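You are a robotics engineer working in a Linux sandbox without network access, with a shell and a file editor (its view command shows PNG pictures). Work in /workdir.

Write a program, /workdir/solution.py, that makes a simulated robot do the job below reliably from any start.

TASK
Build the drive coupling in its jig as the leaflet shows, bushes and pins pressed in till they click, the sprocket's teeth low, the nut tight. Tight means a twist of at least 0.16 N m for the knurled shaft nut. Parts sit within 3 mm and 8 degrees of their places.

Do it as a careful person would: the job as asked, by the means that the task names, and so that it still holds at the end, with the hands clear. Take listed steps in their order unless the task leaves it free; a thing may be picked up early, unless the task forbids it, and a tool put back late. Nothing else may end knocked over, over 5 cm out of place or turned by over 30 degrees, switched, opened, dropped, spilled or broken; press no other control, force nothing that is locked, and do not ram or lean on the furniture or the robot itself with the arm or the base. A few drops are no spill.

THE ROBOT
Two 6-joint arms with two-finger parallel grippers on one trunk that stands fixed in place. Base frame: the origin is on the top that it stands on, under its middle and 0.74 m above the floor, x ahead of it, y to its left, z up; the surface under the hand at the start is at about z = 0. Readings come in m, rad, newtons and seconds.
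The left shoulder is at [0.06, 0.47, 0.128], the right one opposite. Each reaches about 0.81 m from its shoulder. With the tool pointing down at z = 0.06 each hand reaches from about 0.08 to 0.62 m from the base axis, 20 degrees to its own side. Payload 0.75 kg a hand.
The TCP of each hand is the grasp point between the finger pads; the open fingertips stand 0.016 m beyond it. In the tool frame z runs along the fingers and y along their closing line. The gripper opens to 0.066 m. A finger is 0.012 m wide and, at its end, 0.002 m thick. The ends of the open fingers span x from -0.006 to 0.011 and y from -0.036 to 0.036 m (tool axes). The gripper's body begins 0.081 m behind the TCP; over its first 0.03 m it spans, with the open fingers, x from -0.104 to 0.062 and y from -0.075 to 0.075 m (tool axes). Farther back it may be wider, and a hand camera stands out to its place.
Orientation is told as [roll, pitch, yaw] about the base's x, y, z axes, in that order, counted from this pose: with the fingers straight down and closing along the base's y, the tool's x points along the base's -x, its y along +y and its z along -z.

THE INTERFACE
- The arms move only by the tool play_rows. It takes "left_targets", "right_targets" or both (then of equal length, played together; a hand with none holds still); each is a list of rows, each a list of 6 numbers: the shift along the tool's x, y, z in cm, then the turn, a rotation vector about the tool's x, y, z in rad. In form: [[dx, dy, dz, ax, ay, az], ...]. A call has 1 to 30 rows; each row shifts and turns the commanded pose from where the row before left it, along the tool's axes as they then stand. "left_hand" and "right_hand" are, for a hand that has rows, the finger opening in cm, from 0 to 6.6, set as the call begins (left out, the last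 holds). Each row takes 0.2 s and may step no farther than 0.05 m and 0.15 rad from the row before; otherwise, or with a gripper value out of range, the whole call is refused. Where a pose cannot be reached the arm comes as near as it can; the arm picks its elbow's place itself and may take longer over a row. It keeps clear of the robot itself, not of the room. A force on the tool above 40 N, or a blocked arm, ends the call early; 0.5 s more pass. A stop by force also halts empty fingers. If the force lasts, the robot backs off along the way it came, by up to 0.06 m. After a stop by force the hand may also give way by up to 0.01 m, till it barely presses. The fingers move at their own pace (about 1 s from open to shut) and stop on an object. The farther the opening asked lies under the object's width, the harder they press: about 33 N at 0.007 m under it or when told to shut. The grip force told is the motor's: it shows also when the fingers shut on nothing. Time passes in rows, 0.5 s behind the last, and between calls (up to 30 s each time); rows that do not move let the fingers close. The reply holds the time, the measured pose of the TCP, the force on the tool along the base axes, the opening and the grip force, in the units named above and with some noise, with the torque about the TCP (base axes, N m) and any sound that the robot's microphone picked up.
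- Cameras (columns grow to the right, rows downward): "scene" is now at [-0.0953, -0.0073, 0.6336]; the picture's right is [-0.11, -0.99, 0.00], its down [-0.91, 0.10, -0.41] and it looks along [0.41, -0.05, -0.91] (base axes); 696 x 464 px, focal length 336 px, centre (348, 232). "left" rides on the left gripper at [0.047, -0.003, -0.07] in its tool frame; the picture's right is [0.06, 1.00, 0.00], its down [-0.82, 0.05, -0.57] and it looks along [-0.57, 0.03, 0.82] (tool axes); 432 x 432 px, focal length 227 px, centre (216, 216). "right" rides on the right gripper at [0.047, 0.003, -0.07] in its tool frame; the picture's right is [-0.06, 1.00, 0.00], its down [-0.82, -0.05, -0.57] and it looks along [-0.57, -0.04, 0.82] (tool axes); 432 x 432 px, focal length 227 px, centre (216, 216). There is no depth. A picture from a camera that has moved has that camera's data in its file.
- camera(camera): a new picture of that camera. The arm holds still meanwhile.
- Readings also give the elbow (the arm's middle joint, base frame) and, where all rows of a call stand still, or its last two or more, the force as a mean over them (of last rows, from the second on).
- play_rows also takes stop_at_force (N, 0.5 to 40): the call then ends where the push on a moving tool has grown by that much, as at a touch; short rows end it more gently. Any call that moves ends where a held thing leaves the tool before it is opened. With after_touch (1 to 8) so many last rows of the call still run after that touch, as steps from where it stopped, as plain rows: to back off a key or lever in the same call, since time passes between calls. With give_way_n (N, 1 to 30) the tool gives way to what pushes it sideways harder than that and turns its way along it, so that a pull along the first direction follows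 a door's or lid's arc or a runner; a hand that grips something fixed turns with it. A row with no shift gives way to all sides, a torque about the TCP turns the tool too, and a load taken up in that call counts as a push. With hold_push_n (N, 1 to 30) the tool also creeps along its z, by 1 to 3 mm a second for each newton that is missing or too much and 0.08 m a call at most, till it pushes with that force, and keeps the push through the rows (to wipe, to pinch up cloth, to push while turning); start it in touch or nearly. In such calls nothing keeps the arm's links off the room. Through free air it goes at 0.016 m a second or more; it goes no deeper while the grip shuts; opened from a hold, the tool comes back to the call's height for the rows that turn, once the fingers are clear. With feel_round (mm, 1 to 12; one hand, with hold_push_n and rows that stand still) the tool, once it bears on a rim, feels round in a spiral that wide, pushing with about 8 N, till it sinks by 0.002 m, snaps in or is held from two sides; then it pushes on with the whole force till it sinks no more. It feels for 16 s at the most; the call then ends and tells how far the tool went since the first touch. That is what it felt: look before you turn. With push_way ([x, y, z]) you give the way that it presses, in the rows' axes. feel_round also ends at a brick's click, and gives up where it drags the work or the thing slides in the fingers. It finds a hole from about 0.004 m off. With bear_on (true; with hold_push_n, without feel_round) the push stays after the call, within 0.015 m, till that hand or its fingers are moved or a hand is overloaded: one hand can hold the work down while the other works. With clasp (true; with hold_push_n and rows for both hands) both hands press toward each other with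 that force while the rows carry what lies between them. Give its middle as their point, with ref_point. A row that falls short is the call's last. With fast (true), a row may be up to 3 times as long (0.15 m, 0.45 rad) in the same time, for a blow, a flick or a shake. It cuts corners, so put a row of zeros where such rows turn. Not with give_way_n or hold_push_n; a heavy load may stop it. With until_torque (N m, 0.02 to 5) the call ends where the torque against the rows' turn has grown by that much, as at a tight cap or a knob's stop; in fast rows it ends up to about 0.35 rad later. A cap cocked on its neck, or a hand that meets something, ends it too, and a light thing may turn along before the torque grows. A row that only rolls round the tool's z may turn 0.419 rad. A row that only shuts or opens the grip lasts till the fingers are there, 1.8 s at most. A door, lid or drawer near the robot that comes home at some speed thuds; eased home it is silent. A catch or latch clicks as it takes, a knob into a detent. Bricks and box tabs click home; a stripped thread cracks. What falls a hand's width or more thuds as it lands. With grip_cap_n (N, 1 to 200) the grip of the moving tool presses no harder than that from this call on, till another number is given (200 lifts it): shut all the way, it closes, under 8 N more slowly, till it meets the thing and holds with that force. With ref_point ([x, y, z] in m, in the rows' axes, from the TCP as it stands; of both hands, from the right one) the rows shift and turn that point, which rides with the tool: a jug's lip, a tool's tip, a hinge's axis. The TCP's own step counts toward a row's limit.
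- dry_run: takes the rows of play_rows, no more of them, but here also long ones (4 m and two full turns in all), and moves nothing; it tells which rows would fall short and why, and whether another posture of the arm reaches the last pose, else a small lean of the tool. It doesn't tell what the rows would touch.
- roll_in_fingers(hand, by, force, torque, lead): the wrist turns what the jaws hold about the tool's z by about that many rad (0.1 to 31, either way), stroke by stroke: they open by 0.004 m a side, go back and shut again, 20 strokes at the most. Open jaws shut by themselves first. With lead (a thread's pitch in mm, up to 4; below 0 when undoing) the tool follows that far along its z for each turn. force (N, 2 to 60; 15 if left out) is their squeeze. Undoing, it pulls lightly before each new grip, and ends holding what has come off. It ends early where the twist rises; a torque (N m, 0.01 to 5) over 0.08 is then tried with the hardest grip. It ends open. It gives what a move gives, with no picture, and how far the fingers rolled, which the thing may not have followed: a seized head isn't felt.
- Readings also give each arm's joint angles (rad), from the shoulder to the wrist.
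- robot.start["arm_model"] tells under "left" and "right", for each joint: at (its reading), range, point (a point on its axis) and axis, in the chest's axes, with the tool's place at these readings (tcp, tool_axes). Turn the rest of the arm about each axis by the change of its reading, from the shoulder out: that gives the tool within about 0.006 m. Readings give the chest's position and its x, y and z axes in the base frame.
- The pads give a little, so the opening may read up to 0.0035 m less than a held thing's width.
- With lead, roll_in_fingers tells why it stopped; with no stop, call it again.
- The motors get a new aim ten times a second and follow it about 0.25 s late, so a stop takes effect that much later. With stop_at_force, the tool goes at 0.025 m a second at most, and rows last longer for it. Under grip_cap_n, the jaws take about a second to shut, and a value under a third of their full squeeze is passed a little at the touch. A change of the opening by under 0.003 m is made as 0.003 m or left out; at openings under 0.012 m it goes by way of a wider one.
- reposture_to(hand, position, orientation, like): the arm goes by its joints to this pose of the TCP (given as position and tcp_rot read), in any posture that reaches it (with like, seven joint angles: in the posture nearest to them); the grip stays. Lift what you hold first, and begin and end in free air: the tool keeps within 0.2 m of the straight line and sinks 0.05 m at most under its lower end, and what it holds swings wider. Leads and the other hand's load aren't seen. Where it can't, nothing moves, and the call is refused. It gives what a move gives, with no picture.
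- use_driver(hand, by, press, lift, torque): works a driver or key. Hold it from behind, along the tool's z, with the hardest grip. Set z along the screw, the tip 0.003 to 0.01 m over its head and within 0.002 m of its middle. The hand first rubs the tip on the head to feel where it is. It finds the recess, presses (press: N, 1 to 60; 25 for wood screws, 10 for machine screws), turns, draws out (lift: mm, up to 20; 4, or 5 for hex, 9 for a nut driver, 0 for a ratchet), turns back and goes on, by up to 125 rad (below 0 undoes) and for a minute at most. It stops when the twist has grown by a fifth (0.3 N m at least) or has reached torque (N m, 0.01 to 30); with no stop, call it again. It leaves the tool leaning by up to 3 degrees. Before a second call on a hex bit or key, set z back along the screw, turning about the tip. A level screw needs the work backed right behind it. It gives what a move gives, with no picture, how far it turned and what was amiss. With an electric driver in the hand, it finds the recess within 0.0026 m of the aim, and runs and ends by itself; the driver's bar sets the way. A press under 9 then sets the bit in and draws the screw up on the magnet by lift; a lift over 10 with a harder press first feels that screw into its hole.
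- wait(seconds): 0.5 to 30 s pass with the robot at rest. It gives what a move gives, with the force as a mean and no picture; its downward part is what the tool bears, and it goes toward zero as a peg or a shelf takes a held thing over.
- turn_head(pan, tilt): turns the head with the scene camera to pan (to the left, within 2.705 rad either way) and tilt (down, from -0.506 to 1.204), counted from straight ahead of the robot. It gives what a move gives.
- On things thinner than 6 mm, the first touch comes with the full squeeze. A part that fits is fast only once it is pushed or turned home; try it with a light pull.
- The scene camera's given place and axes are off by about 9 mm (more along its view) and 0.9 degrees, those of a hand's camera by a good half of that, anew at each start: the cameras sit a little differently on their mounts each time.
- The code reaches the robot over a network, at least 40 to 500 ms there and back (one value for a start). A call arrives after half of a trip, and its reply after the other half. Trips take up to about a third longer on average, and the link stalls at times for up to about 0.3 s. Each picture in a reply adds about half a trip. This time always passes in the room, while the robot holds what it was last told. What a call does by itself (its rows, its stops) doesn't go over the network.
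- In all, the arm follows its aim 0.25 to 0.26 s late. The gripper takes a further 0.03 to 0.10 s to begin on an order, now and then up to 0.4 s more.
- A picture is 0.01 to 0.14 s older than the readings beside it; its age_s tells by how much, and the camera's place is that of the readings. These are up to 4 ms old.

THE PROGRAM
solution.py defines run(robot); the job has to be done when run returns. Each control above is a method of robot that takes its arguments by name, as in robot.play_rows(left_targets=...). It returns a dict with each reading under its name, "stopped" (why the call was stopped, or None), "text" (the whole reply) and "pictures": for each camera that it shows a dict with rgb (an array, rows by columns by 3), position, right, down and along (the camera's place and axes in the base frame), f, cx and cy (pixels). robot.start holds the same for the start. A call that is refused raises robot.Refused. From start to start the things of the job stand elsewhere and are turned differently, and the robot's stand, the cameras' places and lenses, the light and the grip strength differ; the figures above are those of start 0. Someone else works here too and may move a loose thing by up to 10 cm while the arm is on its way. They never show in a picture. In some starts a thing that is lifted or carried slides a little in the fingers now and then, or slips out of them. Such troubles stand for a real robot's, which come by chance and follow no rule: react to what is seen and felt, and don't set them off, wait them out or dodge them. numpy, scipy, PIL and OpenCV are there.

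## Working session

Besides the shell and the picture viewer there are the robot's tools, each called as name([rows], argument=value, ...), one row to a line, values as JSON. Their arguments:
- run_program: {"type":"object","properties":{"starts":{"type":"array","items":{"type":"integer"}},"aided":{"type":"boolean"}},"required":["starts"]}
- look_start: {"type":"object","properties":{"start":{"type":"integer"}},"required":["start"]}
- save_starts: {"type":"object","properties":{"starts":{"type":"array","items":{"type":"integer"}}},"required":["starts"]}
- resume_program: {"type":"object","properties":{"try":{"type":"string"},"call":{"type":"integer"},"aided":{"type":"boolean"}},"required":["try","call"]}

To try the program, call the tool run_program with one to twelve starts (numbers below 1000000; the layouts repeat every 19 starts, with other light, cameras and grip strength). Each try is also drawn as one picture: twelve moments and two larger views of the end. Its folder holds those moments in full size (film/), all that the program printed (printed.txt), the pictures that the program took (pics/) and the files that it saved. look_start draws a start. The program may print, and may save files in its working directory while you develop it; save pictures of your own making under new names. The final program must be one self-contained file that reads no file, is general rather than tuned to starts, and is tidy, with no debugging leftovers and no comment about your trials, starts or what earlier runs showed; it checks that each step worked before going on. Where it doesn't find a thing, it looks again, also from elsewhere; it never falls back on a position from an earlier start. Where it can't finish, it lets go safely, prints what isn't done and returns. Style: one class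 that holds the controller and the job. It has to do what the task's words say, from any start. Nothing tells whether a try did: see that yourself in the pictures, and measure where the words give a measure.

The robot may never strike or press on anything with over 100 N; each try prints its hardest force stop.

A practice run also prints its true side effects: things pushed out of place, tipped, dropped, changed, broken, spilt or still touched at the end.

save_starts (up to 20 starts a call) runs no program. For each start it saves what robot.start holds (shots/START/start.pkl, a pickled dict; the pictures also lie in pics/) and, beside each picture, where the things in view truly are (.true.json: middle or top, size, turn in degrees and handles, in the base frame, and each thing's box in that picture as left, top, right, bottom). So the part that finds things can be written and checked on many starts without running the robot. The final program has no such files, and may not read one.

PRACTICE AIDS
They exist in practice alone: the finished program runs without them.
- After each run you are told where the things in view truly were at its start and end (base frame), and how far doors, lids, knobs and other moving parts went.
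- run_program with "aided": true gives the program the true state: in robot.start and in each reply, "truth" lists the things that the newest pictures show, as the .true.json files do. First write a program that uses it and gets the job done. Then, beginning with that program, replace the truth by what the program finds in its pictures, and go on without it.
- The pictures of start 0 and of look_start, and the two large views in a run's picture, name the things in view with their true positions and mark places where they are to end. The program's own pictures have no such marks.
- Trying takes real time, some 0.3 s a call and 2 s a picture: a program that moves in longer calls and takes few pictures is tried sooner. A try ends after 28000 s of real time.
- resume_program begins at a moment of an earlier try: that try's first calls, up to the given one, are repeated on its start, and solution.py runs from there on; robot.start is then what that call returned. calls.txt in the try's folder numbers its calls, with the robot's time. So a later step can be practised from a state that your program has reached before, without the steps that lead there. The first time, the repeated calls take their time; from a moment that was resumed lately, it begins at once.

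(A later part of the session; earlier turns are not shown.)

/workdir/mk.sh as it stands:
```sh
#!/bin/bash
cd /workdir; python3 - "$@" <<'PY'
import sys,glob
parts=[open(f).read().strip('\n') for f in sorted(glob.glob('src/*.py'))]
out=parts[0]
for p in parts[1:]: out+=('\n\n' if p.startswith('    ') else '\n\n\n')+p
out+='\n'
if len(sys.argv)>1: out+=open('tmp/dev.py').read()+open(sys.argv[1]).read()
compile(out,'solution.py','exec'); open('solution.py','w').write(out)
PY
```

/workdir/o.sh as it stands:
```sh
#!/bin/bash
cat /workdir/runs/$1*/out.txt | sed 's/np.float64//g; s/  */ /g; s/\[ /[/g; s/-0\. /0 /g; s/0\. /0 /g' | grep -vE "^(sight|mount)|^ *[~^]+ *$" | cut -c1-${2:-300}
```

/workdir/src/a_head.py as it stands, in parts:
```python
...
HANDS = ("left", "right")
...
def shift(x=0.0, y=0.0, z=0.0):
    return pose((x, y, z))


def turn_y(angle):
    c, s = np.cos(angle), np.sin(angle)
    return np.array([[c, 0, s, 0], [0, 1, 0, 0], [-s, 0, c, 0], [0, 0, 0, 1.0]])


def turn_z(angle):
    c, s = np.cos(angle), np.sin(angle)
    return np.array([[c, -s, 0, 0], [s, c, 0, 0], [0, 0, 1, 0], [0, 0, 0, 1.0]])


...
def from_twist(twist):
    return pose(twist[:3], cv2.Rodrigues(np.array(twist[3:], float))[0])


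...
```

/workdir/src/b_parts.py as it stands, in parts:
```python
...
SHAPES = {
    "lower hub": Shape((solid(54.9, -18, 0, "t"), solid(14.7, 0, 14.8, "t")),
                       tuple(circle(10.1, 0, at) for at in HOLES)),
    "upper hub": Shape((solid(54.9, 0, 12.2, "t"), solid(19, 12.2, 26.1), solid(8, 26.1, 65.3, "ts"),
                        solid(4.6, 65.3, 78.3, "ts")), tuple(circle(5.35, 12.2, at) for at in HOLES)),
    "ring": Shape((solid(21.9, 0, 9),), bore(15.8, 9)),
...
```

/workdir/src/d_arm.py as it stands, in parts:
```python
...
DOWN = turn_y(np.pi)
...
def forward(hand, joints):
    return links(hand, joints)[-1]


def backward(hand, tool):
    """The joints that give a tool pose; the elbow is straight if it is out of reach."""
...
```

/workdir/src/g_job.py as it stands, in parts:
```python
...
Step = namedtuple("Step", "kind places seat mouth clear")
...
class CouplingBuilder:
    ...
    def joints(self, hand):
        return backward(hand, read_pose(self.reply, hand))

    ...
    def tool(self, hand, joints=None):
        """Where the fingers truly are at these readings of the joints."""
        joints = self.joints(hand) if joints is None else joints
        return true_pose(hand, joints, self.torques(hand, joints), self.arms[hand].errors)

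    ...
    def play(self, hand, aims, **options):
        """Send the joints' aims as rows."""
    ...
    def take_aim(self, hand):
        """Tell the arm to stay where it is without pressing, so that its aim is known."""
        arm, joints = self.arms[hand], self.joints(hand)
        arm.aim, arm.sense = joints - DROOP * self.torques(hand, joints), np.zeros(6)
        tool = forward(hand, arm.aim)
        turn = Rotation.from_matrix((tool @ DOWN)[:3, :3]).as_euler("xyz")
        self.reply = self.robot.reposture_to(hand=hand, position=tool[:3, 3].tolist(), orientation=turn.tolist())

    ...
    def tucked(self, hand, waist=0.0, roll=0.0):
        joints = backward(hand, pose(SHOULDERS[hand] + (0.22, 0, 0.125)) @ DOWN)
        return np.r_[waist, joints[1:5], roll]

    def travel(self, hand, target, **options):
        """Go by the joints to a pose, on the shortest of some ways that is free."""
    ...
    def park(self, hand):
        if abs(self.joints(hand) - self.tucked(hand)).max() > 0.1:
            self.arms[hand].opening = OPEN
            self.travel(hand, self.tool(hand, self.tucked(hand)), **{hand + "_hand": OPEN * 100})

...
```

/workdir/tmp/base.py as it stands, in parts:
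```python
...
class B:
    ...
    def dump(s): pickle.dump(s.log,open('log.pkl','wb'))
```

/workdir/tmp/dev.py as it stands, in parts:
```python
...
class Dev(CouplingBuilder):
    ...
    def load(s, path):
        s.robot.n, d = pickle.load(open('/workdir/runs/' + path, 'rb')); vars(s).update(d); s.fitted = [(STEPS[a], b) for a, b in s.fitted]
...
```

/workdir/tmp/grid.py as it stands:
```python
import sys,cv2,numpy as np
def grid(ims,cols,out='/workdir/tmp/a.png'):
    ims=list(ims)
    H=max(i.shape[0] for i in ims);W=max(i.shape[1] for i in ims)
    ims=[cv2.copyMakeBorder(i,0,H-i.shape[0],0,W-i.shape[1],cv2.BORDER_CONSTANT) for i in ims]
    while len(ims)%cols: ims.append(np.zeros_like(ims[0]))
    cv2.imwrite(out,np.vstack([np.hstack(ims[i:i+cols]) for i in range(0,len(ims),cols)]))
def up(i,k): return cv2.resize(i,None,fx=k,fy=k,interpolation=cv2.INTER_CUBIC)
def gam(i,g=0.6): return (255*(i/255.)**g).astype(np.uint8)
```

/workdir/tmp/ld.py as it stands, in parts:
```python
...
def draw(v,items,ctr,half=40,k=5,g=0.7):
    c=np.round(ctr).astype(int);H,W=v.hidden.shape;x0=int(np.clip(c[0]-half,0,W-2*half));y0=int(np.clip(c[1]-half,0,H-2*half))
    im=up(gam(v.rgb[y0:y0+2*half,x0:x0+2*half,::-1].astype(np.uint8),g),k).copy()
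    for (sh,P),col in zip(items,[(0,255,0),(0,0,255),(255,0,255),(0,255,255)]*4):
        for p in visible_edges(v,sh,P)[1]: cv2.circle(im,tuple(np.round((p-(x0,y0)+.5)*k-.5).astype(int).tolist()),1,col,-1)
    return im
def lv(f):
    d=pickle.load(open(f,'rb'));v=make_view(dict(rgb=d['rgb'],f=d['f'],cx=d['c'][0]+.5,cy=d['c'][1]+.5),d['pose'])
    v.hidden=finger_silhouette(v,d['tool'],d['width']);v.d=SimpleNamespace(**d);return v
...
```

```bash
cd /workdir; ./o.sh 022_start0 260 | awk '/^## bush/{p++} p==2' | grep -v measure; ls runs/022_start0/v | tr '\n' ' ' | cut -c1-330; ls runs/022_start2/pics | tail -3
```

```text
## bush left cost 0.0 lean 0 [0.2 0.14] ov 0.91 cpu 1.1
 grip 100 0.0198 8.7 tip z 15.4
 held 102 q 0.52 [-0.9 -0.6 1.2 0.2 -0.1 0.1]
 held 104 q 0.49 [0.3 -0.3 -0.1 0.2 0.1 0.1]
 hub 104 q 0.91 [-0.1 0.5 -0.1 -0.1 -0.1 0.2]
 feel 115 11 (0.6 -0.2 5.0 F0) (-0.7 1.3 2.2 F-0) (-0.1 -0.2 1.8 F-0) (0.9 -1.4 -2.6 F2) w 0.0195 lean 0.4
 sink 120 5 (0.3 -0.6 5.4 F5) (0.1 -0.8 0.9 F4) (-0.0 -0.9 0.6 F8) (0.3 -0.8 0.0 F11) w 0.0228 lean 0.4
 hub 124 q 0.90 [0 0.6 -0.2 -0.1 -0.1 -0.2]
 inspect 124 q 0.95 rise 1.2 [0.1 0.4 0.9 0.5 -0.1 0 ]
 [135 play_rows] heard: snap
 press 138 7:(1 2.0 F6) 14:(1 1.9 F16) 20:(1 1.8 F19) 25:(2 0.7 F21) 0:(1 0.9 F-1) ['snap']
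 hub 139 q 0.92 [-0.3 0.5 -0.3 -0.2 -0.1 -0.1]
 inspect 139 q 0.92 rise 0.3 [-0.2 0.1 -0.1 0.9 0 0 ]
== 02 call 139
0009.pkl 0011.pkl 0014.pkl 0017.pkl 0020.pkl 0022.pkl 0024.pkl 0026.pkl 0029.pkl 0032.pkl 0036.pkl 0038.pkl 0043.pkl 0045.pkl 0055.pkl 0057.pkl 0078.pkl 0082.pkl 0084.pkl 0091.pkl 0093.pkl 0102.pkl 0104.pkl 0124.pkl 0139.pkl 0143.pkl 0145.pkl 0154.pkl 0156.pkl 0174.pkl 0191.pkl 0195.pkl 0197.pkl 0209.pkl 0211.pkl 0232.pkl 0247.p
272_scene.png
273_scene.json
273_scene.png
```

```bash
cd /workdir; ./o.sh 022_start0 260 | awk '/^## bush/{p++} p==2' >/dev/null; ./o.sh 022_start0 260 | sed -n '/== 02/,/== 03/p' | grep -v measure; cat > tmp/p5.py <<'E'
exec(open('/workdir/tmp/ld.py').read())
run=glob.glob('/workdir/runs/022_start0')[0];FT=pickle.load(open(run+'/fits.pkl','rb'));ims=[]
for n in (156,174,191):
    v=lv(run+'/v/%04d.pkl'%n);s=CouplingBuilder.__new__(CouplingBuilder);s.fitted=[(Step(*a),b) for a,b in v.d.fitted]
    ims.append(draw(v,[(SHAPES[k],P) for m,nm,k,P in FT if m==n and k],(216,200),90,2.2))
    print([(t['centre'],t['tilt']) for t in v.d.truth if 'bush' in t['name'] and t['centre'][2]>0.03])
sc=cv2.imread('/workdir/runs/022_start2/pics/273_scene.png')
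ims.append(cv2.resize(sc[60:400,0:340],ims[0].shape[1::-1]))
grid(ims,4)
E
python3 tmp/p5.py
```

```text
== 02 call 139
## bush left cost 0.0 lean 0 [0.27 0.31] ov 0.89 cpu 0.8
 grip 152 0.0207 9.0 tip z 16.5
 held 154 q 0.52 [-1. 0.7 0.7 -0.3 -0.4 0.1]
 held 156 q 0.40 [0.3 -0.1 -0.5 0.1 0.2 0 ]
 hub 156 q 0.83 [-0.1 1. 0 -0.2 -0.2 0.7]
 feel 164 8 (-0.0 1.4 3.3 F0) (0.2 0.7 2.0 F1) (-0.0 -0.5 0.6 F4) (-1.5 2.7 -3.1 F-1) w 0.0228 lean 0.5
 sink 170 6 (-0.6 -2.3 12.1 F9) (-0.7 -3.5 11.4 F11) (-1.0 -3.5 10.9 F11) (-1.3 -3.9 10.6 F8) w 0.023 lean 1.1
 hub 174 q 0.83 [0 0.8 -0.2 -0.2 -0.3 0.2]
 inspect 174 q 0.32 rise None [-0.1 1.1 12.9 -0.9 -0.4 0 ]
 press 190 7:(1 13.5 F12) 14:(2 12.7 F13) 20:(3 12.1 F18) 25:(10 6.5 F25) 29:(10 4.6 F26) 33:(10 3.6 F33) 0:(4 4.3 F-2) []
 hub 191 q 0.85 [-0.5 0.3 -0.2 -0.4 -0.1 1.6]
 inspect 191 q 0.96 rise 0.5 [-0.6 -0.2 0.3 0.7 -0.6 0 ]
== 03 call 191
[([0.284, -0.026, 0.095], 1), ([0.283, 0.027, 0.054], 0)]
[([0.281, -0.029, 0.066], 30), ([0.283, 0.027, 0.054], 0)]
[([0.284, -0.028, 0.056], 0), ([0.282, 0.026, 0.054], 0)]
```

View /workdir/tmp/a.png

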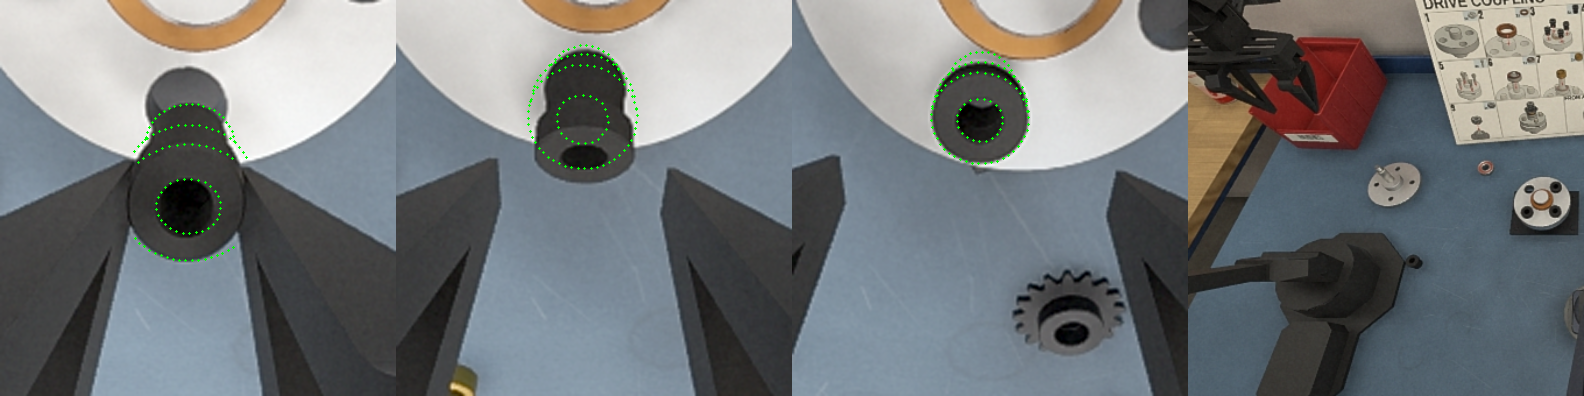

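```bash
cd /workdir; cat > tmp/p3.py <<'E'
exec(open('/workdir/tmp/ld.py').read())
L=pickle.load(open(glob.glob('/workdir/runs/019*/L.pkl')[0],'rb'))[1:151]
A=np.array([l[1] for l in L]);Q=np.array([l[2] for l in L]);T=np.array([forward('left',a) for a in A])
X=np.c_[T[:,:3,3],Rotation.from_matrix((T@DOWN)[:,:3,:3]).as_euler('xyz')]
d=(Q-A)[:,4]*1e3
np.set_printoptions(precision=0)
for k in range(3):
    print(d[50*k:50*k+25]); print(d[50*k+25:50*k+50][::-1][1:])
dd=d-d.mean();print([round(float((dd[k:]*dd[:len(dd)-k]).mean()/dd.var()),2) for k in range(1,6)],d.std())
E
python3 tmp/p3.py | sed 's/\.//g; s/  */ /g'
```

```text
[ 2 -0 -1 0 -0 3 2 -1 1 2 6 5 -0 7 1 2 -1 -0 5 -2 0 1 1 -0 0]
[ 2 1 -3 -6 -1 -7 3 -7 1 6 -1 -4 2 2 -2 4 5 -1 5 -4 -4 0 -6 6]
[-4 3 -0 -2 -4 -2 0 -3 -2 -3 -1 -6 3 -4 1 -0 -2 -1 -1 -2 1 3 -3 -1 1]
[-3 -4 -1 7 1 1 3 3 -5 -2 4 -2 -0 -3 -6 -6 -3 -2 3 0 2 -3 8 -5]
[ 3 -1 0 -3 2 -4 -5 5 4 2 1 -6 0 -1 2 -4 1 0 -7 -1 -4 -4 -2 -2 -3]
[-3 -5 1 -5 -6 -5 -3 2 0 3 1 -8 4 -2 5 -1 -2 -0 -2 -5 3 -6 -5 -3]
[-00, 014, 013, -00, 012] 33279701564944326
```

```bash
cd /workdir; cat > tmp/x5.py <<'E'
def run(robot):
    s = Dev(robot); L = []
    try:
        hand='left'; arm=s.arms[hand]
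        for h in HANDS:
            s.take_aim(h); s.travel(h, s.tool(h, s.tucked(h, s.joints(h)[0]))); s.park(h)
        T = shift(0.30,0.03,0.14) @ turn_z(-1.0) @ DOWN
        def rec(tag): L.append((tag, arm.aim.copy(), s.joints(hand), np.r_[s.reply[hand+'_wrist_force'],s.reply[hand+'_wrist_torque']], np.array(s.reply[hand+'_joint angles']), s.reply[hand+'_elbow']))
        e=np.eye(6)
        def go(tag, aims): s.play(hand, aims); rec(tag)
        def moved(**k): return backward(hand, shift(**k) @ forward(hand, arm.aim))
        s.travel(hand, T)
        for i in range(25): go('roll', [arm.aim+0.03*e[5], arm.aim])
        for i in range(25): go('z', [moved(z=0.002), arm.aim])
        for i in range(25): go('tan', [moved(x=0.0018,y=0.001), arm.aim])
        for i in range(25): go('bigz', [moved(z=0.02), arm.aim])
        for i in range(25): go('sh', [arm.aim+0.002*e[1]])
        s.travel(hand, T @ turn_y(0.4) @ from_twist([0,0,0,0.3,0,0]))
        for i in range(25): go('tilt roll', [arm.aim+0.03*e[5], arm.aim])
        for i in range(25): go('tilt ramp', [arm.aim+1e-3*(e[4]+e[3])])
        s.travel(hand, shift(-0.07,0.14) @ T)
        for i in range(25): go('near roll', [arm.aim+0.03*e[5], arm.aim])
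    except Exception: print(traceback.format_exc()[-700:])
    pickle.dump(L, open('L.pkl','wb'))
E
./mk.sh tmp/x5.py; cat > tmp/p3.py <<'E'
exec(open('/workdir/tmp/ld.py').read())
L=pickle.load(open(sorted(glob.glob('/workdir/runs/*/L.pkl'))[-1],'rb'))
for t in dict.fromkeys(l[0] for l in L):
    d=np.array([l[2]-l[1] for l in L if l[0]==t])*1e3
    print(t,'sd',d[3:].std(0).round(1));print('  w',*np.round(d[:,4]-d[:,4].mean()).astype(int));print('  f',*np.round(d[:,3]-d[:,3].mean()).astype(int))
E
```

```text
(no output)
```

run_program(starts=[0], aided=true)

```text
start 0: the program ran to its end; ended at 217 s after 209 calls; force stops 0; side effects: none; picture: runs/023_start0/film.png
truly, at the start (base frame, m): bronze thrust ring middle [0.465, 0.053, 0.005], turned -46.0 degrees; upper coupling hub middle [0.386, 0.205, 0.039], turned 179.0 degrees; ball bearing middle [0.175, 0.0, 0.006], turned 164.0 degrees; brass distance collar middle [0.106, -0.12, 0.007], turned -110.0 degrees; chain sprocket middle [0.265, -0.163, 0.008], turned 26.0 degrees; rubber bush middle [0.196, 0.239, 0.012], turned 93.0 degrees; drive pin middle [0.249, -0.271, 0.007], turned -180.0 degrees; rubber bush middle [0.211, 0.342, 0.012], turned 84.0 degrees; drive pin middle [0.401, -0.081, 0.007], turned 104.0 degrees; rubber bush middle [0.262, 0.311, 0.012], turned 134.0 degrees; drive pin middle [0.4, 0.062, 0.007], turned 35.0 degrees; rubber bush middle [0.201, 0.142, 0.012], turned 103.0 degrees; drive pin middle [0.315, -0.294, 0.007], turned -137.0 degrees; knurled shaft nut middle [0.309, -0.442, 0.008], turned -56.0 degrees; pin block middle [0.39, -0.24, 0.015], turned -90.0 degrees; lower coupling hub middle [0.31, 0.0, 0.043], turned -90.0 degrees
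truly, at the end (base frame, m): bronze thrust ring middle [0.465, 0.053, 0.005], turned -46.0 degrees; upper coupling hub middle [0.386, 0.205, 0.039], turned 179.0 degrees; ball bearing middle [0.175, 0.0, 0.006], turned 164.0 degrees; brass distance collar middle [0.106, -0.12, 0.007], turned -110.0 degrees; chain sprocket middle [0.265, -0.163, 0.008], turned 26.0 degrees; rubber bush middle [0.196, 0.239, 0.012], turned 93.0 degrees; drive pin middle [0.249, -0.271, 0.007], turned -180.0 degrees; rubber bush middle [0.211, 0.342, 0.012], turned 84.0 degrees; drive pin middle [0.401, -0.081, 0.007], turned 104.0 degrees; rubber bush middle [0.262, 0.311, 0.012], turned 134.0 degrees; drive pin middle [0.4, 0.062, 0.007], turned 35.0 degrees; rubber bush middle [0.201, 0.142, 0.012], turned 103.0 degrees; drive pin middle [0.315, -0.294, 0.007], turned -137.0 degrees; knurled shaft nut middle [0.309, -0.442, 0.008], turned -56.0 degrees; lower coupling hub middle [0.31, 0.0, 0.043], turned -90.0 degrees; pin block middle [0.39, -0.24, 0.015], turned -90.0 degrees
```

```bash
cd /workdir; python3 tmp/p3.py
```

```text
roll sd [0.8 1.4 2.3 1.2 3.5 2.2]
  w -1 1 1 2 2 -3 4 6 2 1 -2 0 1 1 2 0 1 3 -1 1 0 -8 -9 -4 3
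  f -2 0 0 0 0 0 0 0 -2 0 0 -2 3 0 0 1 0 0 -2 -2 -1 1 1 1 2
z sd [0.3 0.7 1.7 0.6 2.3 0.4]
  w -3 1 -4 -3 -1 -1 2 2 2 1 -1 1 4 0 5 2 -2 -3 -2 -3 -1 0 2 3 -2
  f 0 0 0 1 1 1 1 1 1 1 0 0 0 0 0 0 -1 -1 -1 -1 0 0 1 1 -1
tan sd [0.1 0.6 0.9 0.1 1.6 0.1]
  w 0 2 -1 1 2 -1 2 0 -1 -1 -1 2 2 2 -3 -4 -1 -1 1 2 -1 -1 1 1 -1
  f 0 0 0 0 0 0 0 0 0 0 0 0 0 0 0 0 0 0 0 0 0 0 0 0 0
bigz sd [0.3 0.8 5.2 0.5 3.2 0.7]
  w 6 2 0 -3 2 4 3 0 0 -4 -5 -4 -1 0 -3 -6 -1 3 3 5 -2 -3 -3 1 6
  f 0 0 1 -1 0 -1 0 0 0 0 0 1 1 0 0 0 0 1 1 0 -1 0 -1 1 0
sh sd [0.4 3.3 5.2 0.7 5.2 0.8]
  w 7 2 -2 4 2 -1 1 -4 9 12 7 1 1 -4 -4 -5 -9 -1 -3 -5 2 1 -2 -9 0
  f 0 0 1 1 1 0 0 0 1 1 0 0 0 0 0 0 0 0 -1 -1 0 -2 0 0 -1
tilt roll sd [ 0.8  5.7 16.7  2.9  9.8  5.3]
  w 9 -2 1 -5 -5 -5 -11 -13 14 -5 4 16 -2 -6 -1 14 -18 22 -3 6 3 -5 -11 0 5
  f 3 0 1 -1 -2 -2 -5 -5 3 -3 -1 4 0 -2 2 5 -5 4 0 1 2 -2 -1 1 1
tilt ramp sd [ 0.5  4.5 14.9  4.3  9.4  6.4]
  w 11 16 13 10 10 9 9 8 -5 -7 6 0 -1 -3 -9 -8 -17 -20 -20 -4 -3 -4 -7 8 8
  f 6 7 5 4 6 5 5 4 1 0 4 3 2 1 -1 -1 -4 -5 -6 -5 -6 -7 -8 -4 -5
near roll sd [0.5 1.6 1.4 1.8 2.6 3.7]
  w -1 1 3 1 0 4 -2 -2 1 1 1 -6 -1 3 3 -1 -3 2 2 1 1 3 -5 -2 -3
  f 5 -1 -2 -1 1 1 -1 -1 1 -2 0 -2 3 1 -1 1 1 -2 4 -3 1 -1 0 3 1
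```

```bash
cd /workdir && ls && wc -l src/*.py && cat mk.sh o.sh && cat src/a_head.py src/b_parts.py
```

```text
mk.sh
o.sh
pics
runs
shots
solution.py
src
start0
tmp
   93 src/a_head.py
   85 src/b_parts.py
  227 src/c_vision.py
   67 src/d_arm.py
   87 src/e_find.py
   84 src/f_room.py
  391 src/g_job.py
  146 src/h_pick.py
  157 src/i_fit.py
 1337 total
#!/bin/bash
cd /workdir; python3 - "$@" <<'PY'
import sys,glob
parts=[open(f).read().strip('\n') for f in sorted(glob.glob('src/*.py'))]
out=parts[0]
for p in parts[1:]: out+=('\n\n' if p.startswith('    ') else '\n\n\n')+p
out+='\n'
if len(sys.argv)>1: out+=open('tmp/dev.py').read()+open(sys.argv[1]).read()
compile(out,'solution.py','exec'); open('solution.py','w').write(out)
PY
#!/bin/bash
cat /workdir/runs/$1*/out.txt | sed 's/np.float64//g; s/  */ /g; s/\[ /[/g; s/-0\. /0 /g; s/0\. /0 /g' | grep -vE "^(sight|mount)|^ *[~^]+ *$" | cut -c1-${2:-300}
"""Build the drive coupling in its jig, in the leaflet's order.

The arms' joint errors and the hand cameras' mounts are calibrated on the lower hub and on
the fingers. Every part is then found, measured and checked by fitting its outline to pictures.
Poses are 4x4 matrices; lengths are in metres and angles in radians unless noted.
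"""
from collections import namedtuple
from functools import lru_cache
from types import SimpleNamespace

import cv2
import numpy as np
from scipy.ndimage import distance_transform_edt, map_coordinates
from scipy.optimize import least_squares
from scipy.spatial.transform import Rotation

MM = 1e-3
DEG = np.pi / 180
UP = np.array([0.0, 0.0, 1.0])
HANDS = ("left", "right")


# ---------------------------------------------------------------- poses

def pose(position=(0, 0, 0), rotation=None):
    matrix = np.eye(4)
    matrix[:3, 3] = position
    if rotation is not None:
        matrix[:3, :3] = rotation
    return matrix


def shift(x=0.0, y=0.0, z=0.0):
    return pose((x, y, z))


def turn_y(angle):
    c, s = np.cos(angle), np.sin(angle)
    return np.array([[c, 0, s, 0], [0, 1, 0, 0], [-s, 0, c, 0], [0, 0, 0, 1.0]])


def turn_z(angle):
    c, s = np.cos(angle), np.sin(angle)
    return np.array([[c, -s, 0, 0], [s, c, 0, 0], [0, 0, 1, 0], [0, 0, 0, 1.0]])


def inverse(matrix):
    return pose(-matrix[:3, :3].T @ matrix[:3, 3], matrix[:3, :3].T)


def carry(matrix, points):
    return np.asarray(points) @ matrix[:3, :3].T + matrix[:3, 3]


def from_twist(twist):
    return pose(twist[:3], cv2.Rodrigues(np.array(twist[3:], float))[0])


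def to_twist(matrix):
    return np.r_[matrix[:3, 3], Rotation.from_matrix(matrix[:3, :3]).as_rotvec()]


def adjoint(matrix):
    """The matrix that takes a twist from a frame to its parent."""
    rotation = matrix[:3, :3]
    return np.block([[rotation, np.cross(matrix[:3, 3], rotation.T).T], [np.zeros((3, 3)), rotation]])


def heading(vector):
    return float(np.arctan2(vector[1], vector[0]))


def wrap(angle, period=2 * np.pi):
    return (angle + period / 2) % period - period / 2


def flat_gap(a, b):
    """Horizontal distance between two poses."""
    return float(np.hypot(*(a[:2, 3] - b[:2, 3])))


def lean(a, b):
    """Angle between the z axes of two poses."""
    return float(np.arccos(np.clip(a[:3, 2] @ b[:3, 2], -1, 1)))


def swing(a, b):
    """The least rotation that takes direction a to direction b."""
    axis = np.cross(a, b)
    size = np.linalg.norm(axis)
    return from_twist(np.r_[0, 0, 0, axis * np.arctan2(size, np.dot(a, b)) / max(size, 1e-12)])


# ---------------------------------------------------------------- parts

# A shape is a set of upright cylinders, plus circles drawn on their faces and straight edges.
# A cylinder's `edges` name those that show in a picture: t(op), b(ottom), s(ides).
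Solid = namedtuple("Solid", "radius bottom top edges x y")
Circle = namedtuple("Circle", "radius z x y facing")
Shape = namedtuple("Shape", "solids circles lines", defaults=((), ()))


def solid(radius, bottom, top, edges="tbs", at=(0, 0)):
    return Solid(radius * MM, bottom * MM, top * MM, edges, at[0] * MM, at[1] * MM)


def circle(radius, z, at=(0, 0), facing=1):
    return Circle(radius * MM, z * MM, at[0] * MM, at[1] * MM, facing)


def bore(radius, top):
    return circle(radius, top), circle(radius, 0, facing=-1)


def raised(shape, z, at=(0, 0)):
    """The shape moved by so many millimetres."""
    dx, dy, dz = at[0] * MM, at[1] * MM, z * MM
    return Shape(
        tuple(s._replace(bottom=s.bottom + dz, top=s.top + dz, x=s.x + dx, y=s.y + dy) for s in shape.solids),
        tuple(c._replace(z=c.z + dz, x=c.x + dx, y=c.y + dy) for c in shape.circles))


def height(shape):
    return max(s.top for s in shape.solids)


def radius(shape):
    return max(s.radius for s in shape.solids)


HOLES = [(38 * np.cos(a), 38 * np.sin(a)) for a in np.pi / 4 + np.arange(4) * np.pi / 2]
HUB_FACE = 59 * MM

# The lower hub's origin is on its face; every other part's is under its foot.
SHAPES = {
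    "lower hub": Shape((solid(54.9, -18, 0, "t"), solid(14.7, 0, 14.8, "t")),
                       tuple(circle(10.1, 0, at) for at in HOLES)),
    "upper hub": Shape((solid(54.9, 0, 12.2, "t"), solid(19, 12.2, 26.1), solid(8, 26.1, 65.3, "ts"),
                        solid(4.6, 65.3, 78.3, "ts")), tuple(circle(5.35, 12.2, at) for at in HOLES)),
    "ring": Shape((solid(21.9, 0, 9),), bore(15.8, 9)),
    "bush": Shape((solid(9.7, 0, 16.5), solid(12.1, 16.5, 24.5)), bore(5.7, 24.5)),
    "pin": Shape((solid(4.4, 0, 34), solid(8.2, 34, 46.7))),
    "bearing": Shape((solid(17.4, 0, 11),), bore(8.5, 11) + bore(11.3, 11) + bore(15.5, 11)),
    "collar": Shape((solid(12.45, 0, 13.8),), bore(8.45, 13.8)),
    "sprocket": Shape((solid(23.3, 0, 5.2, ""), solid(15.2, 5.2, 16)), bore(8.65, 16)),
    "nut": Shape((solid(10, 0, 5), solid(14.3, 5, 16)), bore(5.55, 16)),
}
LOOSE = tuple(kind for kind in SHAPES if kind != "lower hub")
JIG = Shape((solid(60, -59, -49), solid(55, -18, 0), solid(15, 0, 15))
            + tuple(solid(18, -59, -49, at=(x, y)) for x in (-46, -23, 0, 23, 46) for y in (-58, -35, 35, 58)))


# How each part can rest on the bench: its pose over the spot under its middle. A part that
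# lies points its top along x.
def standing(kind, inverted=False):
    return shift(z=height(SHAPES[kind])) @ turn_y(np.pi) if inverted else np.eye(4)


def lying(kind, slope, middle):
    return shift(z=middle * MM) @ turn_y(np.pi / 2 - slope * DEG) @ shift(z=-height(SHAPES[kind]) / 2)


STANCES = {kind: {"upright": standing(kind)} for kind in LOOSE}
STANCES["pin"] = {"lying": lying("pin", 6, 7.3)}

# Corners of a finger's silhouette, from its outer edge round the tip to its inner edge; y
# counts from the pad.
FINGER = np.array([[13.3, 15.5, -15], [7.6, 0.28, 16], [-2.27, -0.08, 14.9], [-15.3, 3.6, -20]]) * MM


def finger_corners(opening):
    return [(FINGER + [0, opening / 2, 0]) * [1, side, 1] for side in (1, -1)]


def finger_shape(opening):
    return Shape((), lines=tuple((c[i], c[i + 1]) for c in finger_corners(opening) for i in range(3)))
```

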